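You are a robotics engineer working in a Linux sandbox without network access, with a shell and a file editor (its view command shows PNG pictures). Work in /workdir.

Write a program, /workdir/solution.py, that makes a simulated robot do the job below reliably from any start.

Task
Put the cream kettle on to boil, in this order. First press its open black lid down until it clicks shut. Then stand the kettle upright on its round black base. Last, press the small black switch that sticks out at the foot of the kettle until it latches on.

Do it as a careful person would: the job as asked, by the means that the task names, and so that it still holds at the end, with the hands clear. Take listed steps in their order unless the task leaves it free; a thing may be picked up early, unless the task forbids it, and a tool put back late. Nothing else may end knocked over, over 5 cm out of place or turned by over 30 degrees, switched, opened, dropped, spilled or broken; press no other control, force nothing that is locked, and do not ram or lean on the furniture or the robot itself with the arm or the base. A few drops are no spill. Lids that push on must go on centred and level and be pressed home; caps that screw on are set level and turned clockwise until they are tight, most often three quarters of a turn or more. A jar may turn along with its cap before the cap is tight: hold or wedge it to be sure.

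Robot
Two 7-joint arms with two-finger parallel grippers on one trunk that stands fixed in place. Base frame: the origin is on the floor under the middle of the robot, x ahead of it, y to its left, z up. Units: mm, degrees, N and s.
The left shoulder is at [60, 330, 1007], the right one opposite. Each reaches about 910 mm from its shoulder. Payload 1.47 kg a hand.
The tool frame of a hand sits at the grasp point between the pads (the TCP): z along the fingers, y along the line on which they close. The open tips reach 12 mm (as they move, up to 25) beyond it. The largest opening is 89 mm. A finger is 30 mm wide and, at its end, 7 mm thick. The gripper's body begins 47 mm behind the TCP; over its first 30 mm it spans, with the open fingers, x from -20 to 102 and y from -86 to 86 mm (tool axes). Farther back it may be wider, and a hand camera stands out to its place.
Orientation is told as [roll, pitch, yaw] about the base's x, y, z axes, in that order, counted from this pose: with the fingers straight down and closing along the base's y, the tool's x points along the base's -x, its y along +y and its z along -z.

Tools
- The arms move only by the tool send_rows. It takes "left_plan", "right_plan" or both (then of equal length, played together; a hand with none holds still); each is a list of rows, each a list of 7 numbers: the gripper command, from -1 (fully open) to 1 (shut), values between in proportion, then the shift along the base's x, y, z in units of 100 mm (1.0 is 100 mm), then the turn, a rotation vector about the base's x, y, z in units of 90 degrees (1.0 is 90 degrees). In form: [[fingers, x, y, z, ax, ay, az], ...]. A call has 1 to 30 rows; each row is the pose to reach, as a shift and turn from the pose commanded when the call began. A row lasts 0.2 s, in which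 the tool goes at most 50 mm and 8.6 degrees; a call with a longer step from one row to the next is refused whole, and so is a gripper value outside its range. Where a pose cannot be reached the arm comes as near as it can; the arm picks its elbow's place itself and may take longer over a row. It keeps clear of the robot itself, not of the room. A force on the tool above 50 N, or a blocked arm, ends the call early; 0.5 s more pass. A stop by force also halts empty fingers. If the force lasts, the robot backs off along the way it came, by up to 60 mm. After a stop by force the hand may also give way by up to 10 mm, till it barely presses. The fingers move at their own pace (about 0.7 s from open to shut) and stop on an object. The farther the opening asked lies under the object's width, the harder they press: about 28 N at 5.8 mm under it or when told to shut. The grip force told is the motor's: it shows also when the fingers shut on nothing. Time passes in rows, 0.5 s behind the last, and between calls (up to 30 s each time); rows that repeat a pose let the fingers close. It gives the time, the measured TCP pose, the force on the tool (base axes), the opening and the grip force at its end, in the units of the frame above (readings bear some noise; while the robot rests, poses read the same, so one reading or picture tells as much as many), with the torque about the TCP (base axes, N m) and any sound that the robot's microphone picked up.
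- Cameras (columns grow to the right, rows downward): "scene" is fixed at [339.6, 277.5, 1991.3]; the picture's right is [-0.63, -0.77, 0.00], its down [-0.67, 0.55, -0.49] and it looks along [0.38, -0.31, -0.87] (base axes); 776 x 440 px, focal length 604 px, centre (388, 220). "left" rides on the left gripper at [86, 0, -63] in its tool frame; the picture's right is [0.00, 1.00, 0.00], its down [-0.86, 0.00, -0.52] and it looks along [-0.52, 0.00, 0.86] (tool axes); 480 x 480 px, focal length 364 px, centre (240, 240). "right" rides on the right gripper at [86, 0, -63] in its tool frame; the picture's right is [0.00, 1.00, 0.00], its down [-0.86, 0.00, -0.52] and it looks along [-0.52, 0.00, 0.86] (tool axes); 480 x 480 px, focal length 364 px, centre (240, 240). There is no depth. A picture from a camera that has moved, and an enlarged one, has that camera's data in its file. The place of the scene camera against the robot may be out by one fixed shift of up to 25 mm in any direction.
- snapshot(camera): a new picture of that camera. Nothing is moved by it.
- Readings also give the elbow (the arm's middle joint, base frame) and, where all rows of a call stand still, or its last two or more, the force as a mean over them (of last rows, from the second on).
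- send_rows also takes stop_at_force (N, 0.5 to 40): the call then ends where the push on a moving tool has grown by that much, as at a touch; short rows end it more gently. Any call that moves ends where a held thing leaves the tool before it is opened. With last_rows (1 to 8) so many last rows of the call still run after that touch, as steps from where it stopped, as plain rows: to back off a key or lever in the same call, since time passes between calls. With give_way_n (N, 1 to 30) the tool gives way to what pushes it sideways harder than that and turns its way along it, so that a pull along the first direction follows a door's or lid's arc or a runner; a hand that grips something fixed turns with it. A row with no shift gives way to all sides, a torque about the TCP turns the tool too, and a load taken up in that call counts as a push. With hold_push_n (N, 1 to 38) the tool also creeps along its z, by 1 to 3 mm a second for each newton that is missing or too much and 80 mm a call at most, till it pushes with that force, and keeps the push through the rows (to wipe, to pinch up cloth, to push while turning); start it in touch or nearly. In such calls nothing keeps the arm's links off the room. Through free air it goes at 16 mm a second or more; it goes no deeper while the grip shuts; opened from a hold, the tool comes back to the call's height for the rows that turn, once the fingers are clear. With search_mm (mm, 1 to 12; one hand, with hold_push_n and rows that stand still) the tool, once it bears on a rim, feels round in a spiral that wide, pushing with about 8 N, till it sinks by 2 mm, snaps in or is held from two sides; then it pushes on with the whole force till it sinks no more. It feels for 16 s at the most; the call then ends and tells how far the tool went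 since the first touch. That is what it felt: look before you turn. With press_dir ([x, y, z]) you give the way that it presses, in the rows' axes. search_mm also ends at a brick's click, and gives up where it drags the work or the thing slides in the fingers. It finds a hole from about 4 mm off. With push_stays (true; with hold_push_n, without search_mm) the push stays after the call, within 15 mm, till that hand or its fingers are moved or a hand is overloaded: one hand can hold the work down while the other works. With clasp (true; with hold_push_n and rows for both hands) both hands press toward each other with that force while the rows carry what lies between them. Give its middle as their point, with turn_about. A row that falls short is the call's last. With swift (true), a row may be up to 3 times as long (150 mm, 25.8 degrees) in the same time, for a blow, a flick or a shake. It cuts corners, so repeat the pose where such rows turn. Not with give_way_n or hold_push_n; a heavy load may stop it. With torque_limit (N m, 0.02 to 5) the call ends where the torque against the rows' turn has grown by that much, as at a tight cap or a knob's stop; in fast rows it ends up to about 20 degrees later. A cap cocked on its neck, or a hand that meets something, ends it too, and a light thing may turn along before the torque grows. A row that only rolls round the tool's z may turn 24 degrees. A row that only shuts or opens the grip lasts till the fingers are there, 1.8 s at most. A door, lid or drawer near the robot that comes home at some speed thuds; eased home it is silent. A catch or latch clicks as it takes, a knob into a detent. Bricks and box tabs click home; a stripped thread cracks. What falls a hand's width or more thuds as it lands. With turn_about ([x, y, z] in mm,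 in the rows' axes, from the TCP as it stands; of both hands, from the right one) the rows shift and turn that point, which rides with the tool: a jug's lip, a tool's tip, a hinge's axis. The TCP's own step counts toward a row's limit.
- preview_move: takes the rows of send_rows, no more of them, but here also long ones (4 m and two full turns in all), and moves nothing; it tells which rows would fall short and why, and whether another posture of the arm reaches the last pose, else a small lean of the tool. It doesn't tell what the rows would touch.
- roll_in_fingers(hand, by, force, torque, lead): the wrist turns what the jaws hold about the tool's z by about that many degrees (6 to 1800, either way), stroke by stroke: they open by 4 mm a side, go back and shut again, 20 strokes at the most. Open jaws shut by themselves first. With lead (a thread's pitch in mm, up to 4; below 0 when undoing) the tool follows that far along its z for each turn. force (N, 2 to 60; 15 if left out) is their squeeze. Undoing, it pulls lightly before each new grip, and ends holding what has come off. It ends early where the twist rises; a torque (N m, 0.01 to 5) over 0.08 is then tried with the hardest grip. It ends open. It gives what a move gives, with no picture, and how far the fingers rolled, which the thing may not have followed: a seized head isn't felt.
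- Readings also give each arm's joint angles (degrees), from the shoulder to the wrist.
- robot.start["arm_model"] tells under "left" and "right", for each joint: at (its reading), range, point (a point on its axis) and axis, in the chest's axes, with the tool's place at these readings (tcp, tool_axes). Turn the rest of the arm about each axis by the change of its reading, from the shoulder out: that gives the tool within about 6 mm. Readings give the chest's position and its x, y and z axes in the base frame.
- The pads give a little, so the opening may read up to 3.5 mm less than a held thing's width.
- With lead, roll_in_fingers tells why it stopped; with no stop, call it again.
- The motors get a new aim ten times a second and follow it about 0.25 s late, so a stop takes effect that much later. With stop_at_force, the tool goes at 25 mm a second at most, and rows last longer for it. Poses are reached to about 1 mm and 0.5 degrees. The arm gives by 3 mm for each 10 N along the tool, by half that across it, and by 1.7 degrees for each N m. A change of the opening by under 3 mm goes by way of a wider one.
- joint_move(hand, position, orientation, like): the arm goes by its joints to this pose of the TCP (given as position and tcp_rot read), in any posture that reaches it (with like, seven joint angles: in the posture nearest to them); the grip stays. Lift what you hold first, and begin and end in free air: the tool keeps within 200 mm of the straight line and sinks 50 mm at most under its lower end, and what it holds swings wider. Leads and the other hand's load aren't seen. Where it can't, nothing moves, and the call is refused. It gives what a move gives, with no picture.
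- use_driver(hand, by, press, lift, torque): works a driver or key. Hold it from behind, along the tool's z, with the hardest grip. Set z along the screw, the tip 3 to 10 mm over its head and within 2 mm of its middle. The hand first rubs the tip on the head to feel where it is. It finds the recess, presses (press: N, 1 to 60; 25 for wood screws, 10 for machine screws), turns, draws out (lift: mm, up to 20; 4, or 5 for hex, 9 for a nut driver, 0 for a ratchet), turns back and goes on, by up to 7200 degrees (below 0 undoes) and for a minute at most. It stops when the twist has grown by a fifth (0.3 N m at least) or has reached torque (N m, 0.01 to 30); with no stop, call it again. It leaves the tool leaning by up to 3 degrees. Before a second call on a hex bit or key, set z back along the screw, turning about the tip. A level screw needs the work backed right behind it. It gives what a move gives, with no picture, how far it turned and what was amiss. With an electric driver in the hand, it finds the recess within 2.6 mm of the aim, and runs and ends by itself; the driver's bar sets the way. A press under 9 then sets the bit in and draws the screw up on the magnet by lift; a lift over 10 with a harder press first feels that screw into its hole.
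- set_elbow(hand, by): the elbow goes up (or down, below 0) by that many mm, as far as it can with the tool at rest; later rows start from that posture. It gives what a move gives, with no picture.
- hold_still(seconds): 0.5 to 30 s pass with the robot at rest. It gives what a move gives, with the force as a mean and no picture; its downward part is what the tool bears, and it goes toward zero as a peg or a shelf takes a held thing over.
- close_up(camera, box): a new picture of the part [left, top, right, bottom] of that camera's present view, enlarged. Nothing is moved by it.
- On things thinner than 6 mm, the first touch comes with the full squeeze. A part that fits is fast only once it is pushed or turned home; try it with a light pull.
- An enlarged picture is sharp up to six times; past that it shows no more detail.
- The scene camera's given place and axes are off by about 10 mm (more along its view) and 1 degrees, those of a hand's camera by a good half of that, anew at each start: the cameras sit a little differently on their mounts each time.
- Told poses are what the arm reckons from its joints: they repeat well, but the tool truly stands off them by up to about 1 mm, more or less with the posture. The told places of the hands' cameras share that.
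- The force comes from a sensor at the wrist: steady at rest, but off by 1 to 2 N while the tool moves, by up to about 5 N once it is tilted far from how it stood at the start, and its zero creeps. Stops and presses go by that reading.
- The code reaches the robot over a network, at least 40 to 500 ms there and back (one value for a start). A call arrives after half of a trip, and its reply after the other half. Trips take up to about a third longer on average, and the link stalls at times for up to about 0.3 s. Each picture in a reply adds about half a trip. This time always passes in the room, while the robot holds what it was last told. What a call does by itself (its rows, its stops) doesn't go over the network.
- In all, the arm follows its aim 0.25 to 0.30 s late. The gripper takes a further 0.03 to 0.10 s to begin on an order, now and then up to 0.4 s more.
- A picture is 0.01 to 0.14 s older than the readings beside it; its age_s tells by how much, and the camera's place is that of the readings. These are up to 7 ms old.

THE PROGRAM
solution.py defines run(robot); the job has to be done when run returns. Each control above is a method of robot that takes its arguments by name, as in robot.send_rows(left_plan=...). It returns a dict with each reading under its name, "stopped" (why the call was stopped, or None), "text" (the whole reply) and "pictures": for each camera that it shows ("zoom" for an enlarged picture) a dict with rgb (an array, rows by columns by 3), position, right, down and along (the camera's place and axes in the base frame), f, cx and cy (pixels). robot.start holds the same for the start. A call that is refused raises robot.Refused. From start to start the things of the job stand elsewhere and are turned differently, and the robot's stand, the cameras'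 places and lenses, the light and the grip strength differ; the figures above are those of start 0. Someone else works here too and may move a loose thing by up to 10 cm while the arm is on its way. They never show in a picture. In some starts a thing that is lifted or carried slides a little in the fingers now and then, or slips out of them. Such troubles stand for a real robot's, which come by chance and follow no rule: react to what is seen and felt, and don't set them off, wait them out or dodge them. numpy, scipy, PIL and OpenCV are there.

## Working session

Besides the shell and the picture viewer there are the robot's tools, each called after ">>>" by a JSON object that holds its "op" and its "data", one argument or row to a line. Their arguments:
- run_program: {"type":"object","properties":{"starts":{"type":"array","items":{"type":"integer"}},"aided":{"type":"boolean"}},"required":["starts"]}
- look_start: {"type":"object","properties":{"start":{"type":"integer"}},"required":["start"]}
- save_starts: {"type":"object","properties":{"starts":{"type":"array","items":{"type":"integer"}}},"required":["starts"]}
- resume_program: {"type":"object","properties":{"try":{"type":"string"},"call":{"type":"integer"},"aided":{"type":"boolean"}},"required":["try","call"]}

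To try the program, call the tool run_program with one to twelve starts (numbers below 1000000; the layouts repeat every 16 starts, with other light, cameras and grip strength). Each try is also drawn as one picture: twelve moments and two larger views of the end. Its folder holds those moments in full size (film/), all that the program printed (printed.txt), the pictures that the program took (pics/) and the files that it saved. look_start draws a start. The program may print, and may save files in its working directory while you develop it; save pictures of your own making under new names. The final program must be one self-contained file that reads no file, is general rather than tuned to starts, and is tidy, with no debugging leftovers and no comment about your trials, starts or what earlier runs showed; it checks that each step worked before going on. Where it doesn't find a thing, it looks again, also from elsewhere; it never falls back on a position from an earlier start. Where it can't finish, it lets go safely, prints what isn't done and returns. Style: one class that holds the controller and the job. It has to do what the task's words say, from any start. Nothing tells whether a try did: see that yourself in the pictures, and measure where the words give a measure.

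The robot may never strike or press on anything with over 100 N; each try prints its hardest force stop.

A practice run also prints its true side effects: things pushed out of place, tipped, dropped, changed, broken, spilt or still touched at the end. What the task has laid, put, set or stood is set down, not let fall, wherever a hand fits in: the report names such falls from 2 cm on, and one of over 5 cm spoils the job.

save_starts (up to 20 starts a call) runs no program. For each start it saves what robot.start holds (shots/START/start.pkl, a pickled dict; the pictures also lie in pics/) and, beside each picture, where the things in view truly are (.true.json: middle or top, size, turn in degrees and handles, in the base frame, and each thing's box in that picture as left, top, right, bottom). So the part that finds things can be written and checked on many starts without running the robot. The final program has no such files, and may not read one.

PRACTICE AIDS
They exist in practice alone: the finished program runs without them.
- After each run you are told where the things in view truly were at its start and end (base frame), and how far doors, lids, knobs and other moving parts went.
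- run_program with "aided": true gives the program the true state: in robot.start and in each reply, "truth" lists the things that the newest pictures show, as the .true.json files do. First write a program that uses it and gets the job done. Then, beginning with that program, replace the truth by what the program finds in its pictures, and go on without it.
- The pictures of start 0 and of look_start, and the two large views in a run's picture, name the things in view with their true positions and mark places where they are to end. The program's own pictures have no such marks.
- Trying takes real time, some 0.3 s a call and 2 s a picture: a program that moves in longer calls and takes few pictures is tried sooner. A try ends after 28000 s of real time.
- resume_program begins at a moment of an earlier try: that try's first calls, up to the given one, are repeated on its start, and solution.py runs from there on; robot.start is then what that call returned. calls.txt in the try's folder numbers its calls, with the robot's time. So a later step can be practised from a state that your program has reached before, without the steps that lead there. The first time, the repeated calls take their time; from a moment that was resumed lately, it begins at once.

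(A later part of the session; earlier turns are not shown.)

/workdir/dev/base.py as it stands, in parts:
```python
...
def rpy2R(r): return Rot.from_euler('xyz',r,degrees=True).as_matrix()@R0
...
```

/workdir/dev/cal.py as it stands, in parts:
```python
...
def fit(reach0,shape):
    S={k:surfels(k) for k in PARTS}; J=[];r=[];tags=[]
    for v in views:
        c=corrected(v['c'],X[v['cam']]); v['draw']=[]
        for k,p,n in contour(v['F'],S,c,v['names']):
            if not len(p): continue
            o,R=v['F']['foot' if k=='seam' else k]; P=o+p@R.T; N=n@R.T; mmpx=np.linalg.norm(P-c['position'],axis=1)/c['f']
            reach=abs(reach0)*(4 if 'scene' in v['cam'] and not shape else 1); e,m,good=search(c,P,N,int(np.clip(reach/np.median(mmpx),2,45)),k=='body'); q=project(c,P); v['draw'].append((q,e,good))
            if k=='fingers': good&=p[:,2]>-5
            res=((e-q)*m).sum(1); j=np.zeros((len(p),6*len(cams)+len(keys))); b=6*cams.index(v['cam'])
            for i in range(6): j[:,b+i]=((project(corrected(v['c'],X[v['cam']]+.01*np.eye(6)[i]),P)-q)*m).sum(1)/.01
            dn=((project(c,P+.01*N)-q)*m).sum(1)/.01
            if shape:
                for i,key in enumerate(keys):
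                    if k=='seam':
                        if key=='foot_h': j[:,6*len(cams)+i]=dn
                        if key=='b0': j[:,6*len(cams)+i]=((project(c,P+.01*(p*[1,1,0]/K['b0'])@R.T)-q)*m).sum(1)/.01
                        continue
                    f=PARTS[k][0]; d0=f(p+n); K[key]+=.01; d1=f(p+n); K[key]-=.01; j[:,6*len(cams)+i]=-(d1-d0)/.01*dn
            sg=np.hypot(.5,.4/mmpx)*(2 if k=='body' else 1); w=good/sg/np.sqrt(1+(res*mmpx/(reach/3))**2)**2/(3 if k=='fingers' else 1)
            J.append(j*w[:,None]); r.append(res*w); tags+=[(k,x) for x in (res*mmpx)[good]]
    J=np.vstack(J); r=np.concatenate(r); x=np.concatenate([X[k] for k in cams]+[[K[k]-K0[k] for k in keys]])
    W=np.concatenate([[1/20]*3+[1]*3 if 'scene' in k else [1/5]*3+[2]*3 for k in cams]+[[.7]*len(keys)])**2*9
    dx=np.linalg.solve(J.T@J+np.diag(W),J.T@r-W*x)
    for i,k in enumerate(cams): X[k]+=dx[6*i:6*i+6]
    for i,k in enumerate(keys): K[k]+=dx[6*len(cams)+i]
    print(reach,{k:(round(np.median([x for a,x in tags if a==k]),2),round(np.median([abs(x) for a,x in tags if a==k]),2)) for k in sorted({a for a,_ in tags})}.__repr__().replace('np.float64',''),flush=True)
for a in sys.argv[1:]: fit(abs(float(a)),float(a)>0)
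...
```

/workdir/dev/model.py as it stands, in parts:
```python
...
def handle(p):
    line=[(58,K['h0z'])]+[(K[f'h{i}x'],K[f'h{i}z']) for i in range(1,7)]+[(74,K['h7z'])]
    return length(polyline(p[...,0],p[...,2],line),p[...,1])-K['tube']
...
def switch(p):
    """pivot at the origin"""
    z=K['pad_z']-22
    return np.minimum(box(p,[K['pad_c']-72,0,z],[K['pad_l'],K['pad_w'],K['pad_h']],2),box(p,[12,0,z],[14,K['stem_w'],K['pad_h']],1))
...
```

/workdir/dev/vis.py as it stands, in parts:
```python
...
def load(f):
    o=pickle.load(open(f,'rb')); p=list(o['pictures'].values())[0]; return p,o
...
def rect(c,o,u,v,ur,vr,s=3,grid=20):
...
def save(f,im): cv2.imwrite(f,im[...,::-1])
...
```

```bash
cd /workdir/dev; head -14 ../runs/010_start4/printed.txt | cut -c1-260; python - <<'E'
import pickle,numpy as np
log,*_=pickle.load(open('../runs/010_start4/log.pkl','rb'))
for h,q0,q1,a,b,n in log[:26]: print(h[0],n,q1,b[0])
E
```

```text
right [ 400 -250 1350] [-10.   0. 120.] [166.3, -47.1, -28.2, 55.5, -75.8, 154.8, -175.4] [244.1, -348.9, 1240.0] ["right hand out of reach, approached as far as the arm can: row 2 (row 2: the arm would meet the robot's body; short by 6.0 mm and 4.0 degrees)"]
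right [ 480 -200 1350] [   0.   65. -150.] [166.3, -47.0, -28.3, 55.5, -75.8, 154.8, -175.5] [242.9, -349.0, 1240.9] ['right hand out of reach, approached as far as the arm can: row 1 (row 1: joint 7 at its end (1 is at the shoulder); short by 6.0 mm and 7.0 d
   still [166.3, -47.0, -28.3, 55.5, -75.8, 154.8, -175.5]
   still [166.3, -47.0, -28.3, 55.5, -75.8, 154.8, -175.5]
left [ 400  250 1350] [  10.    0. -120.] [157.6, -48.9, -23.5, 60.7, -69.0, 156.0, -175.3] [243.1, 383.0, 1236.0] ["left hand out of reach, approached as far as the arm can: row 3 (row 3: the arm would meet the robot's body; short by 11.0 mm and 8.0 degrees)"
left [ 480  200 1350] [  0.  65. 150.] [157.6, -48.9, -23.6, 60.7, -69.0, 156.0, -175.4] [243.1, 383.0, 1236.0] ["left hand out of reach, approached as far as the arm can: row 1 (row 1: the arm would meet the robot's body; short by 6.0 mm and 7.0 degrees)"] No
   still [157.6, -48.9, -23.6, 60.7, -69.0, 156.0, -175.4]
   still [157.6, -48.9, -23.6, 60.7, -69.0, 156.0, -175.4]
left [ 450  450 1400] [  0.  65. 180.] [157.6, -48.9, -23.6, 60.7, -69.0, 156.0, -175.4] [243.1, 383.0, 1236.0] ['left hand out of reach, approached as far as the arm can: row 1 (row 1: joint 7 at its end (1 is at the shoulder); short by 16.0 mm and 7.0 degree
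right [ 700   60 1180] [ 60.  41. -56.] [162.6, -92.5, -55.8, 82.1, -105.4, 55.9, -38.6] [354.0, -376.1, 1024.0] [] None
right [ 860 -250 1200] [  60.   41. -116.] [150.9, -80.4, -63.2, 69.2, -137.6, 67.9, -0.8] [332.1, -428.0, 1078.9] [] None
right [ 600   60 1180] [  60.   41. -131.] [175.2, -49.5, -88.3, 85.8, -118.2, 102.9, 45.7] [284.8, -295.9, 1199.1] ['right hand out of reach, approached as far as the arm can: row 2 (row 2: joint 1 at its end (1 is at the shoulder); short by 3.0 mm and 0.0 de
right [ 930 -150 1200] [  63.   42. -109.] [175.3, -68.8, -88.2, 37.6, -123.5, 52.5, 1.3] [335.9, -300.1, 1114.1] ['right hand out of reach, approached as far as the arm can: row 1 (row 1: joint 1 at its end (1 is at the shoulder); short by 9.0 mm and 0.0 degr
right [ 720    0 1180] [ 57.  40. -38.] [160.4, -85.7, -57.4, 65.1, -69.1, 63.5, -74.4] [347.9, -385.8, 1057.2] [] None
r 3 [36.4, -5.9, 4.9, 63.8, -1.5, 120.9, -159.4] [ 327.1 -100.4 1305.7]
r 3 [144.1, -31.3, -52.0, 60.3, -40.6, 133.8, -153.6] [ 341.4 -130.1 1314.6]
r 3 [144.4, -35.6, -45.8, 59.4, -48.5, 137.5, -174.5] [ 356.2 -159.8 1324. ]
r 3 [166.3, -47.1, -28.2, 55.5, -75.8, 154.8, -175.4] [ 363.8 -174.1 1328.1]
r 3 [166.3, -47.0, -28.3, 55.5, -75.8, 154.8, -175.5] [ 363.6 -174.3 1328.1]
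l 3 [59.1, -21.1, -14.5, 77.0, -8.4, 122.3, -159.1] [ 293.7  182.5 1305.8]
l 3 [80.6, -22.9, -27.9, 73.7, -16.9, 123.8, -175.2] [ 314.6  196.  1314.4]
l 3 [129.6, -38.6, -36.6, 66.8, -43.7, 137.7, -175.4] [ 336.2  209.2 1324. ]
l 3 [157.6, -48.9, -23.5, 60.7, -69.0, 156.0, -175.3] [ 348.3  216.7 1328.8]
l 3 [157.6, -48.9, -23.6, 60.7, -69.0, 156.0, -175.4] [ 348.3  216.8 1328.8]
l 3 [157.6, -48.9, -23.6, 60.7, -69.0, 156.0, -175.4] [ 348.3  216.9 1328.7]
r 3 [165.5, -51.1, -33.6, 52.1, -70.9, 144.8, -159.9] [ 407.2 -144.1 1308.8]
r 3 [165.0, -58.5, -34.5, 54.2, -69.4, 134.3, -143.2] [ 450.7 -112.6 1289.7]
r 3 [164.2, -68.6, -32.9, 61.3, -71.5, 122.8, -126.1] [ 494.9  -82.2 1270.2]
r 3 [163.2, -79.2, -32.5, 70.5, -76.0, 109.8, -109.3] [ 539.4  -52.8 1250.4]
r 3 [162.1, -87.4, -35.6, 78.3, -81.6, 95.3, -93.1] [ 583.3  -21.8 1231. ]
r 3 [161.1, -92.8, -41.3, 83.8, -88.8, 79.9, -75.6] [ 626.1    9.1 1212.3]
r 3 [161.2, -94.2, -49.6, 84.8, -98.3, 64.4, -54.9] [ 670.8   40.  1192.6]
r 2 [162.6, -92.5, -55.8, 82.1, -105.4, 55.9, -38.6] [ 699.9   59.8 1180.1]
r 3 [154.1, -90.4, -57.5, 85.5, -116.7, 58.0, -23.8] [ 748.   -33.5 1186.2]
r 3 [149.8, -86.5, -59.2, 83.0, -126.6, 62.9, -11.6] [ 795.6 -125.9 1193.1]
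r 3 [149.9, -82.5, -61.5, 73.9, -135.3, 67.1, -3.1] [ 844.7 -219.6 1197.3]
r 1 [150.9, -80.4, -63.2, 69.2, -137.6, 67.9, -0.8] [ 859.6 -250.3 1200. ]
r 3 [151.0, -78.4, -64.6, 84.7, -140.9, 82.4, 12.8] [ 795.4 -172.9 1195.7]
r 3 [156.9, -74.3, -66.6, 92.1, -141.2, 96.4, 23.9] [ 729.7  -95.2 1189.7]
r 3 [168.5, -69.9, -69.5, 91.8, -140.8, 109.1, 32.2] [ 665.   -17.2 1185.5]
```

```bash
cd /workdir/dev; cat > t2.py <<'E'
import pickle,numpy as np
from scipy.spatial.transform import Rotation as Rot
log,M,cp,ca=pickle.load(open('../runs/010_start4/log.pkl','rb'))
def fk(m,q):
    R=np.eye(3); t=np.zeros(3); P=[];A=[]
    for p,a,d in zip(np.array(m['point']),np.array(m['axis']),q-np.array(m['at'])):
        a=a/np.linalg.norm(a); P.append(R@p+t); A.append(R@a); r=Rot.from_rotvec(a*d,degrees=True).as_matrix(); t=t+R@(p-r@p); R=R@r
    C=np.array(ca).T; tcp=R@m['tcp']+t
    J=np.vstack([np.cross(A,tcp-np.array(P)).T,np.array(A).T*300])
    return C@tcp+cp, C@R@np.array(m['tool_axes']).T, J, np.array(P)
print([round(float(np.linalg.norm(fk(M[h],np.array(q1))[0]-b[0])),1) for h,q0,q1,a,b,n in log][::3])
def track(m,q,b,W):
    p0,R0,_,_=fk(m,q); w=Rot.from_matrix(b[1]@R0.T).as_rotvec(); q=q.copy()
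    for s in list(np.linspace(.1,1,10))+[1]:
        p,R,J,_=fk(m,q); e=np.r_[p0+s*(b[0]-p0)-p,300*Rot.from_matrix(Rot.from_rotvec(w*s).as_matrix()@R0@R.T).as_rotvec()]
        q+=np.degrees(W*(J.T@np.linalg.solve(J*W@J.T+10*np.eye(6),e)))
    return q
for h,q0,q1,a,b,n in log[11:]:
    q=track(M[h],np.array(q0),b,np.ones(7)); _,_,J,P=fk(M[h],np.array(q1)); N=np.linalg.svd(J)[2][-1]
    dz=(fk(M[h],np.array(q1)+N)[3][3]-P[3]); N*=np.sign(dz[2])
    print(np.round(q1).astype(int),'null err %.1f'%((q1-q)@N),'moved %.0f'%np.linalg.norm(np.subtract(q1,q0)),N.round(1))
E
python t2.py | cut -c1-150
```

```text
[0.7, 0.6, 0.1, 0.2, 0.1, 0.4, 1.2, 0.7, 0.5, 0.9, 1.1, 0.8, 0.7, 1.0, 0.8, 0.3, 0.5, 0.8, 0.8, 1.1]
[ 166  -51  -34   52  -71  145 -160] null err 6.7 moved 21 [-0.4  0.2 -0.5  0.1  0.6 -0.4 -0.1]
[ 165  -58  -34   54  -69  134 -143] null err 1.7 moved 21 [-0.4  0.2 -0.5  0.   0.6 -0.4 -0.1]
[ 164  -69  -33   61  -72  123 -126] null err -1.6 moved 24 [-0.4  0.2 -0.5  0.   0.6 -0.4 -0.1]
[ 163  -79  -32   70  -76  110 -109] null err -1.2 moved 26 [-0.4  0.2 -0.5  0.   0.6 -0.4 -0.1]
[162 -87 -36  78 -82  95 -93] null err 2.1 moved 25 [-0.4  0.3 -0.5  0.   0.6 -0.4 -0.1]
[161 -93 -41  84 -89  80 -76] null err 4.4 moved 26 [-0.4  0.3 -0.5  0.   0.5 -0.5 -0. ]
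[161 -94 -50  85 -98  64 -55] null err 6.7 moved 29 [-0.3  0.4 -0.5 -0.   0.5 -0.5  0.1]
[ 163  -92  -56   82 -105   56  -39] null err 5.5 moved 21 [-0.3  0.4 -0.5 -0.   0.5 -0.4  0.1]
[ 154  -90  -58   86 -117   58  -24] null err 0.0 moved 21 [-0.3  0.4 -0.5 -0.1  0.5 -0.4  0.2]
[ 150  -86  -59   83 -127   63  -12] null err 0.2 moved 18 [-0.3  0.5 -0.5 -0.1  0.5 -0.4  0.3]
[ 150  -82  -62   74 -135   67   -3] null err 0.2 moved 16 [-0.2  0.4 -0.6 -0.1  0.5 -0.3  0.3]
[ 151  -80  -63   69 -138   68   -1] null err 1.1 moved 6 [-0.2  0.4 -0.6 -0.1  0.5 -0.3  0.3]
[ 151  -78  -65   85 -141   82   13] null err -1.6 moved 26 [-0.2  0.5 -0.5 -0.1  0.5 -0.3  0.3]
[ 157  -74  -67   92 -141   96   24] null err 0.1 moved 21 [-0.2  0.5 -0.4 -0.1  0.6 -0.3  0.3]
[ 168  -70  -70   92 -141  109   32] null err -0.1 moved 20 [-0.2  0.5 -0.4 -0.1  0.6 -0.3  0.3]
[ 175  -50  -88   86 -118  103   46] null err 36.6 moved 40 [-0.   0.5 -0.5 -0.   0.6 -0.4  0.2]
[ 166  -53  -88   83 -121   88   38] null err 1.6 moved 20 [-0.   0.5 -0.5 -0.1  0.5 -0.4  0.2]
[ 163  -59  -88   72 -125   73   26] null err -1.3 moved 23 [-0.   0.5 -0.6 -0.1  0.5 -0.4  0.2]
[ 171  -66  -89   48 -125   57    9] null err 1.1 moved 35 [ 0.   0.3 -0.7 -0.1  0.6 -0.3  0.2]
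[ 175  -69  -88   38 -124   52    1] null err 0.3 moved 15 [ 0.   0.2 -0.7 -0.1  0.6 -0.2  0.1]
[ 159  -73  -79   61 -115   47  -10] null err -4.0 moved 34 [-0.1  0.4 -0.6 -0.1  0.5 -0.4  0.2]
[154 -78 -72  69 -98  45 -32] null err 1.0 moved 31 [-0.1  0.4 -0.6 -0.   0.6 -0.4  0.1]
[155 -83 -64  71 -82  51 -56] null err 1.1 moved 30 [-0.2  0.4 -0.5  0.   0.6 -0.4 -0.1]
[160 -86 -57  65 -69  64 -74] null err -1.5 moved 28 [-0.2  0.3 -0.6  0.   0.6 -0.3 -0.1]
[149 -86 -62  76 -75  57 -50] null err 1.6 moved 31 [-0.2  0.4 -0.5  0.   0.6 -0.4 -0.1]
[142 -83 -66  81 -83  55 -26] null err -1.1 moved 27 [-0.2  0.4 -0.5  0.   0.6 -0.4 -0.1]
[137 -79 -68  81 -87  58  -6] null err -0.7 moved 23 [-0.2  0.4 -0.5  0.   0.6 -0.5 -0. ]
[137 -74 -71  76 -89  65  11] null err -0.9 moved 20 [-0.2  0.4 -0.5  0.   0.6 -0.4 -0. ]
[137 -72 -73  73 -89  67  16] null err 0.6 moved 6 [-0.1  0.4 -0.5  0.   0.6 -0.4 -0. ]
[124 -71 -64  92 -87  67  23] null err -0.1 moved 26 [-0.3  0.5 -0.4  0.   0.5 -0.5 -0. ]
[116 -71 -54 104 -84  68  27] null err -0.6 moved 19 [-0.4  0.5 -0.3  0.   0.5 -0.5 -0. ]
[110 -72 -43 112 -81  70  31] null err 0.1 moved 15 [-0.5  0.4 -0.2  0.   0.5 -0.6 -0.1]
[107 -71 -31 115 -76  73  34] null err 0.0 moved 14 [-0.6  0.3 -0.2  0.   0.5 -0.6 -0.1]
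[ 140  -91  -32  116 -105   88   19] null err -1.0 moved 26 [-0.5  0.3 -0.3 -0.   0.4 -0.6  0.1]
[ 147  -95  -42  110 -111   76    0] null err 0.1 moved 27 [-0.4  0.4 -0.4 -0.   0.4 -0.5  0.2]
[ 154  -94  -51   96 -110   62  -21] null err 5.5 moved 31 [-0.3  0.4 -0.5 -0.   0.4 -0.5  0.2]
[ 164  -94  -54   83 -108   57  -38] null err 0.2 moved 25 [-0.3  0.4 -0.5 -0.   0.5 -0.4  0.1]
[ 151  -94  -50  101 -110   66  -13] null err -0.2 moved 36 [-0.4  0.4 -0.4 -0.   0.4 -0.5  0.2]
[ 141  -92  -41  113 -108   76    8] null err -0.0 moved 29 [-0.5  0.4 -0.4 -0.   0.4 -0.5  0.1]
[ 134  -87  -30  116 -100   88   26] null err -0.3 moved 27 [-0.5  0.3 -0.3 -0.   0.4 -0.6  0.1]
[130 -82 -23 115 -94  96  36] null err 0.2 moved 17 [-0.6  0.2 -0.3 -0.   0.4 -0.6  0. ]
[ 90 -47 -48 118 -55  31  11] null err -0.0 moved 29 [-0.5  0.3  0.1  0.1  0.6 -0.4 -0.4]
[111 -43 -70 111 -58  19  -4] null err 0.1 moved 37 [-0.3  0.4 -0.   0.1  0.7 -0.4 -0.4]
[138 -50 -88  97 -60  19 -25] null err 1.4 moved 42 [-0.   0.4 -0.3  0.1  0.7 -0.3 -0.4]
[153 -59 -93  84 -61  22 -42] null err 0.3 moved 28 [ 0.   0.4 -0.4  0.1  0.7 -0.3 -0.3]
[129 -46 -83 103 -60  17 -17] null err -1.5 moved 43 [-0.1  0.4 -0.2  0.1  0.7 -0.3 -0.4]
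[101 -42 -62 115 -55  21   0] null err 1.7 moved 42 [-0.3  0.4  0.   0.1  0.7 -0.3 -0.4]
[ 84 -50 -42 119 -52  35  14] null err -0.6 moved 34 [-0.5  0.3  0.1  0.1  0.6 -0.4 -0.4]
[ 76 -54 -33 119 -48  46  21] null err -0.8 moved 19 [-0.5  0.3  0.1  0.1  0.6 -0.4 -0.4]
```

```bash
cd /workdir/dev; cat > t1.py <<'E'
from vis import *
from scipy.spatial.transform import Rotation
X=pickle.load(open('X.pkl','rb'))
def corrected(c,x):
    A=np.array([c['right'],c['down'],c['along']]).T; B=A@Rotation.from_rotvec(x[3:],degrees=True).as_matrix()
    return dict(c,position=np.array(c['position'])+A@x[:3],right=B[:,0],down=B[:,1],along=B[:,2])
d='../runs/009_start12/'
def view(f,cam,hand,o,ax,ur,vr,s):
    c,out=load(d+f+'.pkl'); c=corrected(c,X['009_start12'+cam]); r=out['reading']; p=np.array(r[hand+'_position']); R=rpy2R(r[hand+'_tcp_rot'])
    print(f,'eye in tool',((c['position']-p)@R).round())
    return rect(c,p+R@o,R[:,ax[0]],R[:,ax[1]],ur,vr,s=s,grid=10 if s>4 else 20)
a=view('k_07_right_f','right','right',[15,0,0],(1,2),(-45,45),(-50,30),6)
b=view('k_30_scene_shut','scene','right',[0,0,0],(1,2),(-120,120),(-340,60),2.4)
c=view('k_31_scenez_shut','scene','right',[0,0,0],(1,2),(-120,120),(-160,40),2.4)
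e=view('k_24_left_shut','left','right',[0,0,-90],(1,0),(-110,115),(-80,120),2.4)
f=view('k_26_right_shut','right','left',[0,0,-90],(1,0),(-120,120),(-80,120),2.4)
save('/tmp/a.png',np.hstack([np.vstack([a,e]),b,np.vstack([c,f])]))
E
python t1.py
```

```text
k_07_right_f eye in tool [ 83.   1. -57.]
k_30_scene_shut eye in tool [ 780. -159. -154.]
k_31_scenez_shut eye in tool [ 780. -159. -154.]
k_24_left_shut eye in tool [ 76. 164. 453.]
k_26_right_shut eye in tool [ 38. 141. 523.]
```

View /tmp/a.png

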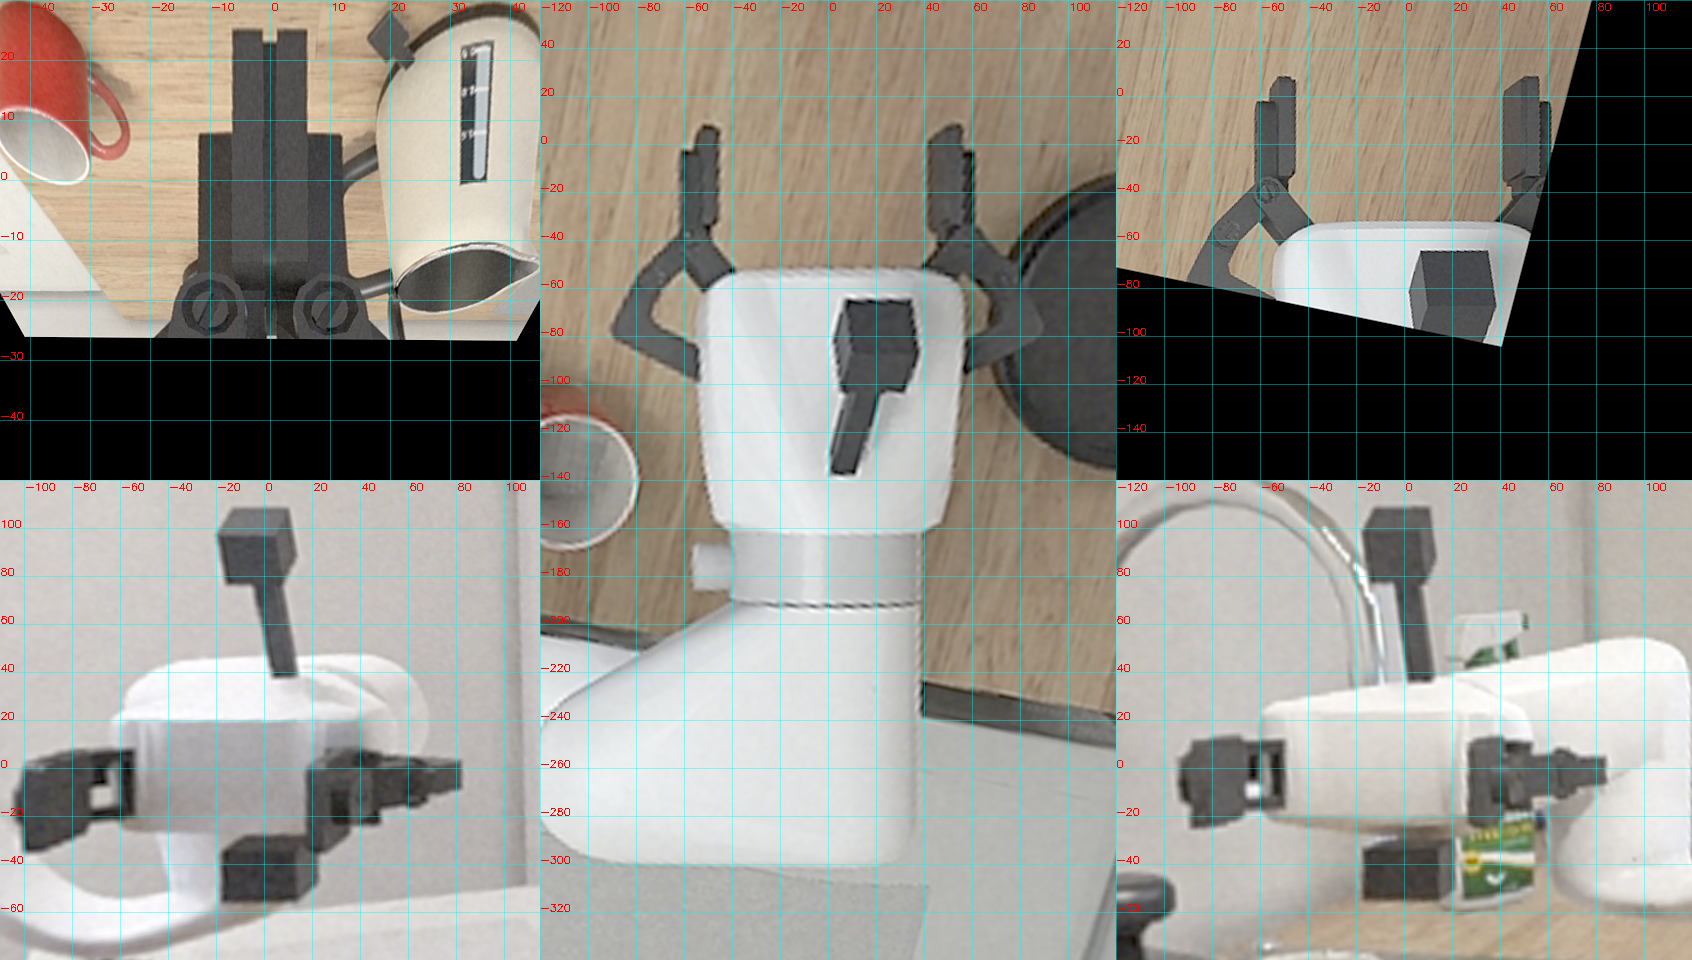

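```bash
cd /workdir/dev; cat > p1.py <<'E'
"""Put the kettle on to boil: shut its lid, stand it on its base, latch its switch.

Kettle and base are found by fitting the outlines of their black parts to the pictures of all
three cameras; the same fit corrects how the cameras sit on their mounts. Every move is chosen
from a set of candidates that are checked against a model of the arms and of the things on the
counter. Lengths are in mm, angles in degrees, and a frame is a 4 x 4 matrix.
"""
from collections import namedtuple
from itertools import product

import cv2
import numpy as np
from numpy.linalg import inv, norm
from scipy.ndimage import map_coordinates
from scipy.spatial.transform import Rotation

X, Y, Z = np.eye(3)
HANDS = ("left", "right")
OTHER = {"left": "right", "right": "left"}
OPEN = 88.8

# The kettle's frame lies in the middle of its foot, with x toward the handle.
COUNTER = 910.0
DISH_FLOOR = 17.0
DISH_RIM = 22.0
LID_OPEN = 82.0
SWITCH_ON = 14.0
SWITCH_SIDE = -60.0
KNOB_TOP = np.array([-74.3, 0.0, 27.3])
PADDLE_TOP = np.array([42.0, 0.0, 2.0])
HANDLE = [(58, 180), (97.6, 180.4), (111.5, 174.7), (121.4, 160.1),
          (126.5, 74.3), (122.6, 58), (110.1, 45.4), (74, 35.5)]

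# The belief is one vector: errors of the camera mounts, the kettle, its two joints, the base.
MOUNT = {"left": slice(0, 6), "right": slice(6, 12), "scene": slice(12, 18)}
KETTLE = slice(18, 24)
LID, SWITCH = 24, 25
BASE = slice(26, 28)

View = namedtuple("View", "camera rgb frame focal centre balls fingers")
Fit = namedtuple("Fit", "belief covariance tally")
Plan = namedtuple("Plan", "hand posture choice")


def frame(position=(0, 0, 0), turn=(0, 0, 0)):
    """Frames from positions and rotation vectors."""
    position, turn = np.broadcast_arrays(np.asarray(position, float), np.asarray(turn, float))
    axes = Rotation.from_rotvec(turn.reshape(-1, 3).copy(), degrees=True).as_matrix()
    result = np.zeros(position.shape[:-1] + (4, 4))
    result[..., :3, :3] = axes.reshape(position.shape + (3,))
    result[..., :3, 3] = position
    result[..., 3, 3] = 1
    return result


def aim(position, heading, pitch, roll=0.0):
    """A tool frame that points along a heading, pitched down, its camera on top at roll 0."""
    tilted = frame(position, heading * Z) @ frame(turn=(pitch + 90) * Y)
    return tilted @ frame(turn=(roll + 180) * Z)


def place(frames, points):
    return np.asarray(points) @ np.swapaxes(frames[..., :3, :3], -1, -2) + frames[..., None, :3, 3]


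def difference(start, end):
    """The shift and the rotation vector that lead from one frame to another."""
    axes = end[..., :3, :3] @ np.swapaxes(start[..., :3, :3], -1, -2)
    turn = Rotation.from_matrix(axes.reshape(-1, 3, 3)).as_rotvec(degrees=True)
    return end[..., :3, 3] - start[..., :3, 3], turn.reshape(axes.shape[:-1])


def moved(start, shift=(0, 0, 0), turn=(0, 0, 0)):
    """A frame shifted, and turned about its own origin, in the base's axes."""
    return frame(start[:3, 3] + shift, turn) @ frame(-start[:3, 3]) @ start


def between(frames, stride, swing):
    """Frames in small steps through the given ones, the first included."""
    steps = [frames[0]]
    for start, end in zip(frames, frames[1:]):
        shift, turn = difference(start, end)
        count = int(max(norm(shift) / stride, norm(turn) / swing)) + 1
        share = np.arange(1, count + 1)[:, None] / count
        steps.extend(moved(start, share * shift, share * turn))
    return np.array(steps)


def unit(vectors):
    return vectors / (norm(vectors, axis=-1, keepdims=True) + 1e-9)


def bearing(vector):
    return np.degrees(np.arctan2(vector[1], vector[0]))


def wrapped(angle):
    return (angle + 180) % 360 - 180


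def ring(radius, height, count, middle=0.0):
    angle = np.linspace(0, 2 * np.pi, count + 1)
    return np.column_stack([middle + radius * np.cos(angle), radius * np.sin(angle),
                            np.full(count + 1, height)])


# Signed distances to the solids, each in its own frame.

def to_line(u, v, corners):
    corners = np.asarray(corners, float)
    edge = np.diff(corners, axis=0)
    u, v = u[..., None] - corners[:-1, 0], v[..., None] - corners[:-1, 1]
    share = np.clip((u * edge[:, 0] + v * edge[:, 1]) / (edge ** 2).sum(1), 0, 1)
    return np.sqrt(((u - share * edge[:, 0]) ** 2 + (v - share * edge[:, 1]) ** 2).min(-1))


def to_turned(points, profile):
    radius, height = np.hypot(points[..., 0], points[..., 1]), points[..., 2]
    radii, heights = np.transpose(profile)
    distance = to_line(radius, height, [(0, heights[0]), *profile, (0, heights[-1])])
    inside = radius < np.interp(height, heights, radii, left=0, right=0)
    return np.where(inside, -distance, distance)


def to_box(points, middle, half):
    excess = np.abs(points - middle) - half
    return norm(np.maximum(excess, 0), axis=-1) + np.minimum(excess.max(-1), 0)


def to_tube(points, corners, radius):
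    return np.hypot(to_line(points[..., 0], points[..., 2], corners), points[..., 1]) - radius


def to_lid(points):
    profile = [(51, -7), (52, -3), (58, -2.5), (58, 2.6), (35, 8.1), (5, 10.1)]
    plate = np.maximum(to_turned(points + 60.7 * X, profile), -points[..., 0] - 102.3)
    knob = to_turned(points + 74.3 * X, [(1, 10), (1, 22), (7.1, 22.5)]) - 4.7
    return np.minimum(plate, knob)


SOLIDS = {
    "body": lambda p: np.minimum(to_turned(p, [(78.2, 15.3), (78.7, 25), (70.8, 100), (59.6, 196)]),
                                 to_tube(p, [(-52, 160), (-68, 186)], 12)),
    "foot": lambda p: to_turned(p, [(76.9, 0), (78.2, 15.3)]),
    "handle": lambda p: to_tube(p, HANDLE, 11.2),
    "lid": to_lid,
    "switch": lambda p: np.minimum(to_box(p, (38.1, 0, 0), (11.3, 11, 0)),
                                   to_box(p, (14, 0, 0), (13, 3.5, 0))) - 1.9,
    "base": lambda p: to_turned(p, [(89.5, 0), (90.2, DISH_RIM)]),
    "fingers": lambda p: to_box(np.abs(p + 20 * Z), (0, 48.4, 0), (14.2, 2.9, 30.2)) - 1,
    "mug": lambda p: to_turned(p, [(55, 0), (55, 96)]),
}
KETTLE_PARTS = ("body", "foot", "handle", "lid", "switch")


def wire(corners, radius=0.0, spacing=5.0):
    """Rows of point, tangent and radius along a line whose sides can show as an outline."""
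    rows = []
    for start, end in zip(np.array(corners, float), np.array(corners[1:], float)):
        count = max(1, round(norm(end - start) / spacing))
        rows += [[*(start + (end - start) * (i + 0.5) / count), *unit(end - start), radius]
                 for i in range(count)]
    return rows


def lid_edge(radius, height):
    return np.maximum(ring(radius, height, 64, -60.7), (-102.3, -np.inf, -np.inf))


WIRES = {part: np.array(rows) for part, rows in {
    "foot": wire(ring(76.9, 0, 72)) + wire(ring(78.2, 15.3, 72)),
    "handle": wire([(x, 0, z) for x, z in [(75, 180.2), *HANDLE[1:-1], (90, 39.9)]], 11.2, 4),
    "lid": (wire(lid_edge(58, 2.6)) + wire(lid_edge(58, -2.5)) + wire(lid_edge(51, -7))
            + wire(ring(7.1, 22.5, 16, -74.3), 4.7)),
    "switch": wire([(27, -11, 0), (49.4, -11, 0), (49.4, 11, 0), (27, 11, 0)], 1.9, 2.5),
    "base": wire(ring(89.5, 0, 80)) + wire(ring(90.2, DISH_RIM, 80)),
    "fingers": sum((wire([(-14.2, 45.5 * s, -16), (-14.2, 45.5 * s, 10.2), (14.2, 45.5 * s, 10.2),
                          (14.2, 51.3 * s, 10.2), (14.2, 51.3 * s, 0)], 1, 2)
                    for s in (-1, 1)), []),
}.items()}


def kettle_frames(kettle, lid=0.0, switch=0.0):
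    hinge = frame((61, 0, 199), lid * Y)
    pivot = frame(turn=SWITCH_SIDE * Z) @ frame((72, 0, 22), switch * Y)
    return dict(body=kettle, foot=kettle, handle=kettle, lid=kettle @ hinge, switch=kettle @ pivot)


def thing_frames(belief):
    x, y, z, lean_x, lean_y, yaw = belief[KETTLE]
    kettle = frame((x, y, z), (lean_x, lean_y, 0)) @ frame(turn=yaw * Z)
    return dict(kettle_frames(kettle, belief[LID], belief[SWITCH]),
                base=frame((*belief[BASE], COUNTER)))


def distances(frames, points):
    """Distances from points to each of the solids that the frames place."""
    return np.stack([SOLIDS[part]((points - at[:3, 3]) @ at[:3, :3])
                     for part, at in frames.items()], -1)


def first_hits(frames, eye, points):
    """The name of the solid that the ray through each point meets first, or ''."""
    far, way = norm(points - eye, axis=1), unit(points - eye)
    run = np.maximum(far - 350, 20)
    hits = np.full(len(points), "", "U8")
    live = np.arange(len(points))
    while len(live):
        gaps = distances(frames, eye + run[live, None] * way[live])
        gap = gaps.min(1)
        met = gap < 0.1
        hits[live[met]] = np.array(list(frames))[gaps.argmin(1)[met]]
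        run[live] += np.maximum(gap, 2)
        live = live[~met & (run[live] < far[live] + 500)]
    return hits


# The hand as a set of balls, in rows of x, y, z, radius and whether the ball is black.

def tip_length(width):
    return np.sqrt(55 ** 2 - (width / 2 - 8.9) ** 2) - 30.6


def finger_balls(width):
    y, z = width / 2, tip_length(width)
    balls = [(x, y + 3.6, z - back, 3.7)
             for x in (-11.8, -4, 4, 11.8) for back in range(3, 42, 6)]
    balls += [(x, y + 7, z - back, 6.5) for x in (-4, 4) for back in (20, 29, 38)]
    balls += [(x, y + 10, z - 46, 7) for x in (-10, 0, 10)]
    return np.array([(x, side * y, z, r, 1) for x, y, z, r in balls for side in (-1, 1)])


def palm_balls(width):
    y, z = width / 2, tip_length(width)
    links = [(0, y + 18, z - 53, 11), (0, y + 27, z - 62, 10), (0, 0.6 * y + 55, -46 - 0.7 * y, 9),
             (-9, y / 2 + 15, z / 2 - 58, 9), (9, y / 2 + 15, z / 2 - 58, 9)]
    balls = [(x, side * y, z, r, 1) for x, y, z, r in links for side in (-1, 1)]
    balls += [(-42, 0, -107, 25, 1), (90, 0, -78, 24, 1), (58, 0, -112, 14, 1)]
    balls += [(x, y, -64, 16, 0) for x in (-8, 8) for y in (-42, -21, 0, 21, 42)]
    balls += [(0, y, -97, 32, 0) for y in (-28, 0, 28)] + [(0, y, -138, 41, 0) for y in (-15, 15)]
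    return np.array(balls + [(0, 0, z, 45, 0) for z in (-180, -220, -262)])


def placed_balls(frames, balls):
    middles = place(frames, balls[:, :3])
    return np.concatenate([middles, np.broadcast_to(balls[:, 3:], middles.shape[:-1] + (2,))], -1)


def hand_balls(tools, width):
    return placed_balls(tools, np.vstack([finger_balls(width), palm_balls(width)]))


def clearance(frames, balls):
    return (distances(frames, balls[..., :3]).min(-1) - balls[..., 3]).min(-1)


# Pictures.

def camera_frame(view, belief):
    mount = belief[MOUNT[view.camera]]
    return view.frame @ frame(mount[:3], mount[3:])


def project(view, camera, points):
    local = (points - camera[:3, 3]) @ camera[:3, :3]
    return view.focal * local[..., :2] / np.maximum(local[..., 2:], 1) + view.centre


def behind_robot(view, eye, points):
    """Which points the robot hides, or backs with one of its black parts."""
    middles, radii, black = view.balls[:, :3] - eye, view.balls[:, 3], view.balls[:, 4] > 0
    along = unit(points - eye) @ middles.T
    aside = (middles ** 2).sum(1) - along ** 2
    crossed = (aside < (radii + 2 + 0.012 * along) ** 2) & (along > radii + 15)
    return (crossed & (black | (along < norm(points - eye, axis=1)[:, None]))).any(1)


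def outlines(view, belief):
    """For each black part, the points and normals (in its frame) of its outline on light ground."""
    frames = dict(thing_frames(belief), **view.fingers)
    eye = camera_frame(view, belief)[:3, 3]
    names, points, normals = [], [], []
    for part in frames.keys() & WIRES.keys():
        middle, tangent, radius = np.split(WIRES[part], [3, 6], axis=1)
        middle = place(frames[part], middle)
        side = unit(np.cross(tangent @ frames[part][:3, :3].T, middle - eye))
        names += [part] * 2 * len(side)
        points += [middle + radius * side, middle - radius * side]
        normals += [side, -side]
    names, points, normals = np.array(names), np.vstack(points), np.vstack(normals)
    pixels = project(view, camera_frame(view, belief), points)
    keep = ((pixels > 4) & (pixels < np.array(view.rgb.shape[1::-1]) - 4)).all(1)
    keep &= (names == "fingers") | ~behind_robot(view, eye, points)
    margin = np.maximum(2.5 * norm(points - eye, axis=1, keepdims=True) / view.focal, 2)
    for offset in (0.7, margin, -1.5):
        hits = first_hits(frames, eye, (points + offset * normals)[keep])
        light = (hits == "") | ((hits == "body") & (names[keep] != "lid"))
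        keep[keep] = light if np.min(offset) > 0 else hits == names[keep]
    return {part: (place(inv(frames[part]), points[keep & (names == part)]),
                   normals[keep & (names == part)] @ frames[part][:3, :3])
            for part in sorted(set(names[keep]))}


def find_edges(view, pixels, normals, reach):
    """How far along each normal the picture steps from black to light, and whether it does."""
    steps = np.arange(-reach - 1, reach + 1.1, 0.25)
    across = normals[:, ::-1] * (1, -1)
    spots = (pixels[:, None, None] + steps[:, None, None] * normals[:, None, None]
             + np.array([-1, 0, 1])[:, None] * across[:, None, None] - 0.5)
    red = map_coordinates(view.rgb[..., 0], [spots[..., 1], spots[..., 0]], float,
                          order=1, mode="nearest").mean(2)
    inner, outer, steps = red[:, :-8], red[:, 8:], steps[4:-4]
    rise = outer - inner
    merit = rise * (inner < 0.72 * outer) * np.exp(-0.5 * (steps / reach) ** 2)
    best = merit.argmax(1)[:, None]
    weight = np.maximum(rise - 0.5 * np.take_along_axis(rise, best, 1), 0)
    weight *= np.abs(steps - steps[best]) < 1.3
    return (weight * steps).sum(1) / (weight.sum(1) + 1e-9), merit.max(1) > 12


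def fit_outlines(views, belief, covariance, reaches):
    """The belief that lays the outlines on the pictures' edges, sought over shrinking reaches.

    The tally gives, for each camera and part, how many outline points lie on an edge, of how many.
    """
    prior, stiffness, belief = belief, inv(covariance), belief.copy()
    for reach in reaches:
        trials = belief + 0.01 * np.vstack([np.zeros(len(belief)), np.eye(len(belief))])
        things = [thing_frames(trial) for trial in trials]
        slopes, misses, weights, scales, tally = [], [], [], [], {}
        for view in views:
            cameras = [camera_frame(view, trial) for trial in trials]
            for part, (points, normals) in outlines(view, belief).items():
                frames = [{**each, **view.fingers}[part] for each in things]
                pixels = np.array([project(view, camera, place(at, points))
                                   for camera, at in zip(cameras, frames)])
                out = project(view, cameras[0], place(frames[0], points + 0.1 * normals))
                out = unit(out - pixels[0])
                size = norm(place(frames[0], points[:1]) - cameras[0][:3, 3]) / view.focal
                span = np.clip(round(reach / size), 3, 30)
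                miss, seen = find_edges(view, pixels[0], out, span)
                noise = np.hypot(0.4, 0.4 / size)
                slopes.append(((pixels[1:] - pixels[0]) * out).sum(-1).T / 0.01)
                misses.append(miss)
                weights.append(seen / noise ** 2 / (2 + len(miss) / 12))
                scales.append(np.full(len(miss), span / 3))
                tally[view.camera, part] = np.sum(seen & (np.abs(miss) < 2.5 * noise)), len(miss)
        if not tally:
            return Fit(prior, covariance, tally)
        slopes, misses, weights, scales = map(np.concatenate, (slopes, misses, weights, scales))
        step = np.zeros(len(belief))
        for widen in (3, 2, 1.5, 1, 1, 1):
            robust = weights / (1 + ((misses - slopes @ step) / (widen * scales)) ** 2) ** 2
            robust /= np.maximum(scales / 2, 1)
            information = stiffness + (slopes.T * robust) @ slopes
            pull = (slopes.T * robust) @ misses + stiffness @ (prior - belief)
            step = np.linalg.solve(information, pull)
        belief += step
    return Fit(belief, inv(information), tally)


def agreement(fit, parts, cameras=MOUNT):
    """The share of these parts' outline that lies on edges; low where little of it shows."""
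    counts = [fit.tally.get(key, (0, 0)) for key in product(cameras, parts)]
    on_edge, total = np.sum(counts, axis=0)
    return on_edge / (total + 4)


def kettle_agreement(fit):
    return min(agreement(fit, KETTLE_PARTS), agreement(fit, ["handle", "switch"]) + 0.1)


def colour_maps(view, belief, known):
    """Evidence from -1 to 1 for each colour; 0 where the robot or a known kettle is in the way."""
    camera = camera_frame(view, belief)
    red, green, blue = cv2.split(cv2.GaussianBlur(view.rgb.astype(np.float32), (0, 0), 1.5) + 1)
    wood = (red > 1.25 * blue) & (red < 1.6 * green) & (red > np.percentile(red, 40))
    wood = wood if wood.any() else red > 0
    black = np.clip((0.5 - red / np.median(red[wood])) / 0.1, -1, 1)
    pale = np.clip((blue / red - np.median((blue / red)[wood]) - 0.08) / 0.05, -1, 1)
    maps = dict(black=black, light=-black, cream=np.minimum(pale, -black),
                red=np.clip((red / green - 1.9) / 0.3, -1, 1))
    usable = np.ones(red.shape, np.float32)
    for ball in np.vstack([view.balls, *known]):
        depth = (ball[:3] - camera[:3, 3]) @ camera[:3, 2]
        if depth > ball[3] + 15:
            middle = tuple(int(v) for v in project(view, camera, ball[:3]))
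            cv2.circle(usable, middle, int(1.15 * view.focal * ball[3] / depth) + 2, 0, -1)
    usable[[0, -1]] = usable[:, [0, -1]] = 0
    return {colour: evidence * usable for colour, evidence in maps.items()}


def kettle_pattern(lid):
    """Groups of colour, points and least facing of the camera, by which the kettle is searched."""
    parts = kettle_frames(np.eye(4), lid)
    bar = WIRES["handle"][::4, :3]
    return [("black", place(parts["lid"], np.vstack([ring(38, 3, 9, -60), [(-60, 0, 3)]])), -2),
            ("black", bar, -0.5),
            ("black", place(parts["switch"], ring(5, 0, 3, 38)), -0.3),
            ("light", np.vstack([bar[3:-2] + 30 * Y, bar[3:-2] - 30 * Y]), -0.5),
            ("light", ring(110, 0, 14), -0.2),
            ("cream", np.vstack([ring(76, 45, 14), ring(70, 110, 14), ring(63, 165, 14)]), 0.1),
            ("cream", np.vstack([ring(78, 30, 12), ring(62, 180, 12)]), 0.1)]


BASE_PATTERN = [("black", ring(75, 18, 16), -2), ("black", ring(35, 18, 8), -2),
                ("light", ring(112, 5, 16), -2)]
MUG_PATTERN = [("red", np.vstack([ring(40, height, 12) for height in (15, 45, 78)]), 0.0)]


def search(views, belief, pattern, spots, yaws=(0,), known=()):
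    """Rows of score, x, y, z and yaw for the places that fit the pattern best."""
    scores = np.zeros((len(yaws), len(spots)))
    for view in views:
        camera, maps = camera_frame(view, belief), colour_maps(view, belief, known)
        toward = unit((camera[:3, 3] - spots) * (1, 1, 0))
        for (row, yaw), (colour, points, facing) in product(enumerate(yaws), pattern):
            points = place(frame(turn=yaw * Z), points)
            shown = toward @ unit(points * (1, 1, 0)).T > facing
            u, v = project(view, camera, spots[:, None] + points).T
            height, width = maps[colour].shape
            evidence = maps[colour][np.clip(v, 0, height - 1).astype(int),
                                    np.clip(u, 0, width - 1).astype(int)].T
            scores[row] += (evidence * shown).sum(1) / (shown.sum(1) + 1) / len(pattern)
    best = []
    for _ in range(4):
        row, spot = np.unravel_index(scores.argmax(), scores.shape)
        best.append([scores[row, spot], *spots[spot], yaws[row]])
        alike = np.abs(wrapped(np.array(yaws) - yaws[row])) < 25
        scores[np.ix_(alike, norm(spots - spots[spot], axis=1) < 35)] = -np.inf
    return np.array(best)


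def grid(xs, ys, height):
    return np.array([(x, y, height) for x in xs for y in ys], float)


COUNTER_SPOTS = grid(np.arange(480, 1080, 12), np.arange(-480, 420, 12), COUNTER)

E
cat > t3.py <<'E'
exec(open('p1.py').read())
import time
for skew,pitch,psi in product((-90,-75,-60),(15,25,35),(42,48)):
    best=[]
    for zg,deep,extra in product(range(100,135,4),(8,14,20),(16,22,28)):
        w=(22.4+30.4*np.sin(np.radians(psi)))/np.cos(np.radians(psi))+extra
        if w>88.8: continue
        G=aim((121.4+(160-zg)*.0594,0,zg),180+skew,pitch,psi)@frame(deep*Z)
        T=G@frame(np.arange(-70,1,7)[:,None]*Z)
        c=clearance(kettle_frames(np.eye(4)),hand_balls(T,w)).min(); low=(lambda b:(b[...,2]-b[...,3]).min())(hand_balls(G,w))
        best.append((round(c,1),zg,deep,round(w),round(low)))
    print(skew,pitch,psi,[max(b for b in best if b[2]==d) for d in (8,14,20)].__repr__().replace('np.float64',''))
E
time python t3.py
```

```text
-90 15 42 [((5.8), 112, 8, 80, 67), ((5.0), 112, 14, 74, 67), ((3.8), 108, 20, 74, 61)]
-90 15 48 [((4.0), 108, 8, 83, 59), ((4.0), 104, 14, 83, 53), ((4.0), 100, 20, 83, 48)]
-90 25 42 [((4.8), 104, 8, 74, 59), ((2.9), 104, 14, 74, 56), ((0.8), 108, 20, 74, 58)]
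-90 25 48 [((1.5), 100, 8, 83, 51), ((0.5), 100, 14, 83, 48), ((0.4), 100, 20, 83, 46)]
-90 35 42 [((0.7), 100, 8, 74, 54), ((-1.8), 100, 14, 80, 50), ((-4.9), 100, 20, 86, 47)]
-90 35 48 [((-6.4), 100, 8, 83, 52), ((-6.3), 100, 14, 83, 48), ((-9.1), 100, 20, 83, 45)]
-75 15 42 [((7.2), 112, 8, 80, 67), ((7.2), 112, 14, 80, 65), ((7.2), 112, 20, 80, 64)]
-75 15 48 [((4.1), 108, 8, 83, 59), ((4.1), 108, 14, 83, 57), ((4.1), 108, 20, 83, 56)]
-75 25 42 [((7.0), 108, 8, 80, 62), ((7.0), 108, 14, 80, 59), ((4.5), 108, 20, 86, 56)]
-75 25 48 [((4.0), 104, 8, 83, 55), ((4.0), 104, 14, 83, 52), ((1.0), 104, 20, 83, 50)]
-75 35 42 [((4.9), 100, 8, 86, 54), ((2.7), 100, 14, 86, 50), ((-0.8), 108, 20, 80, 55)]
-75 35 48 [((0.6), 100, 8, 83, 52), ((-1.1), 100, 14, 83, 48), ((-3.7), 104, 20, 83, 49)]
-60 15 42 [((6.0), 116, 8, 80, 71), ((4.4), 116, 14, 74, 71), ((2.3), 120, 20, 74, 73)]
-60 15 48 [((4.4), 108, 8, 83, 59), ((4.3), 112, 14, 83, 61), ((2.3), 116, 20, 83, 64)]
-60 25 42 [((5.2), 112, 8, 74, 67), ((3.2), 116, 14, 74, 68), ((1.3), 120, 20, 74, 70)]
-60 25 48 [((4.2), 108, 8, 83, 59), ((2.8), 112, 14, 83, 60), ((0.6), 112, 20, 83, 58)]
-60 35 42 [((4.4), 108, 8, 74, 62), ((1.3), 112, 14, 74, 63), ((-1.3), 116, 20, 80, 63)]
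-60 35 48 [((3.1), 104, 8, 83, 56), ((-0.4), 108, 14, 83, 56), ((-3.1), 112, 20, 83, 57)]
real	0m2.652s
user	0m2.607s
sys	0m0.105s
```

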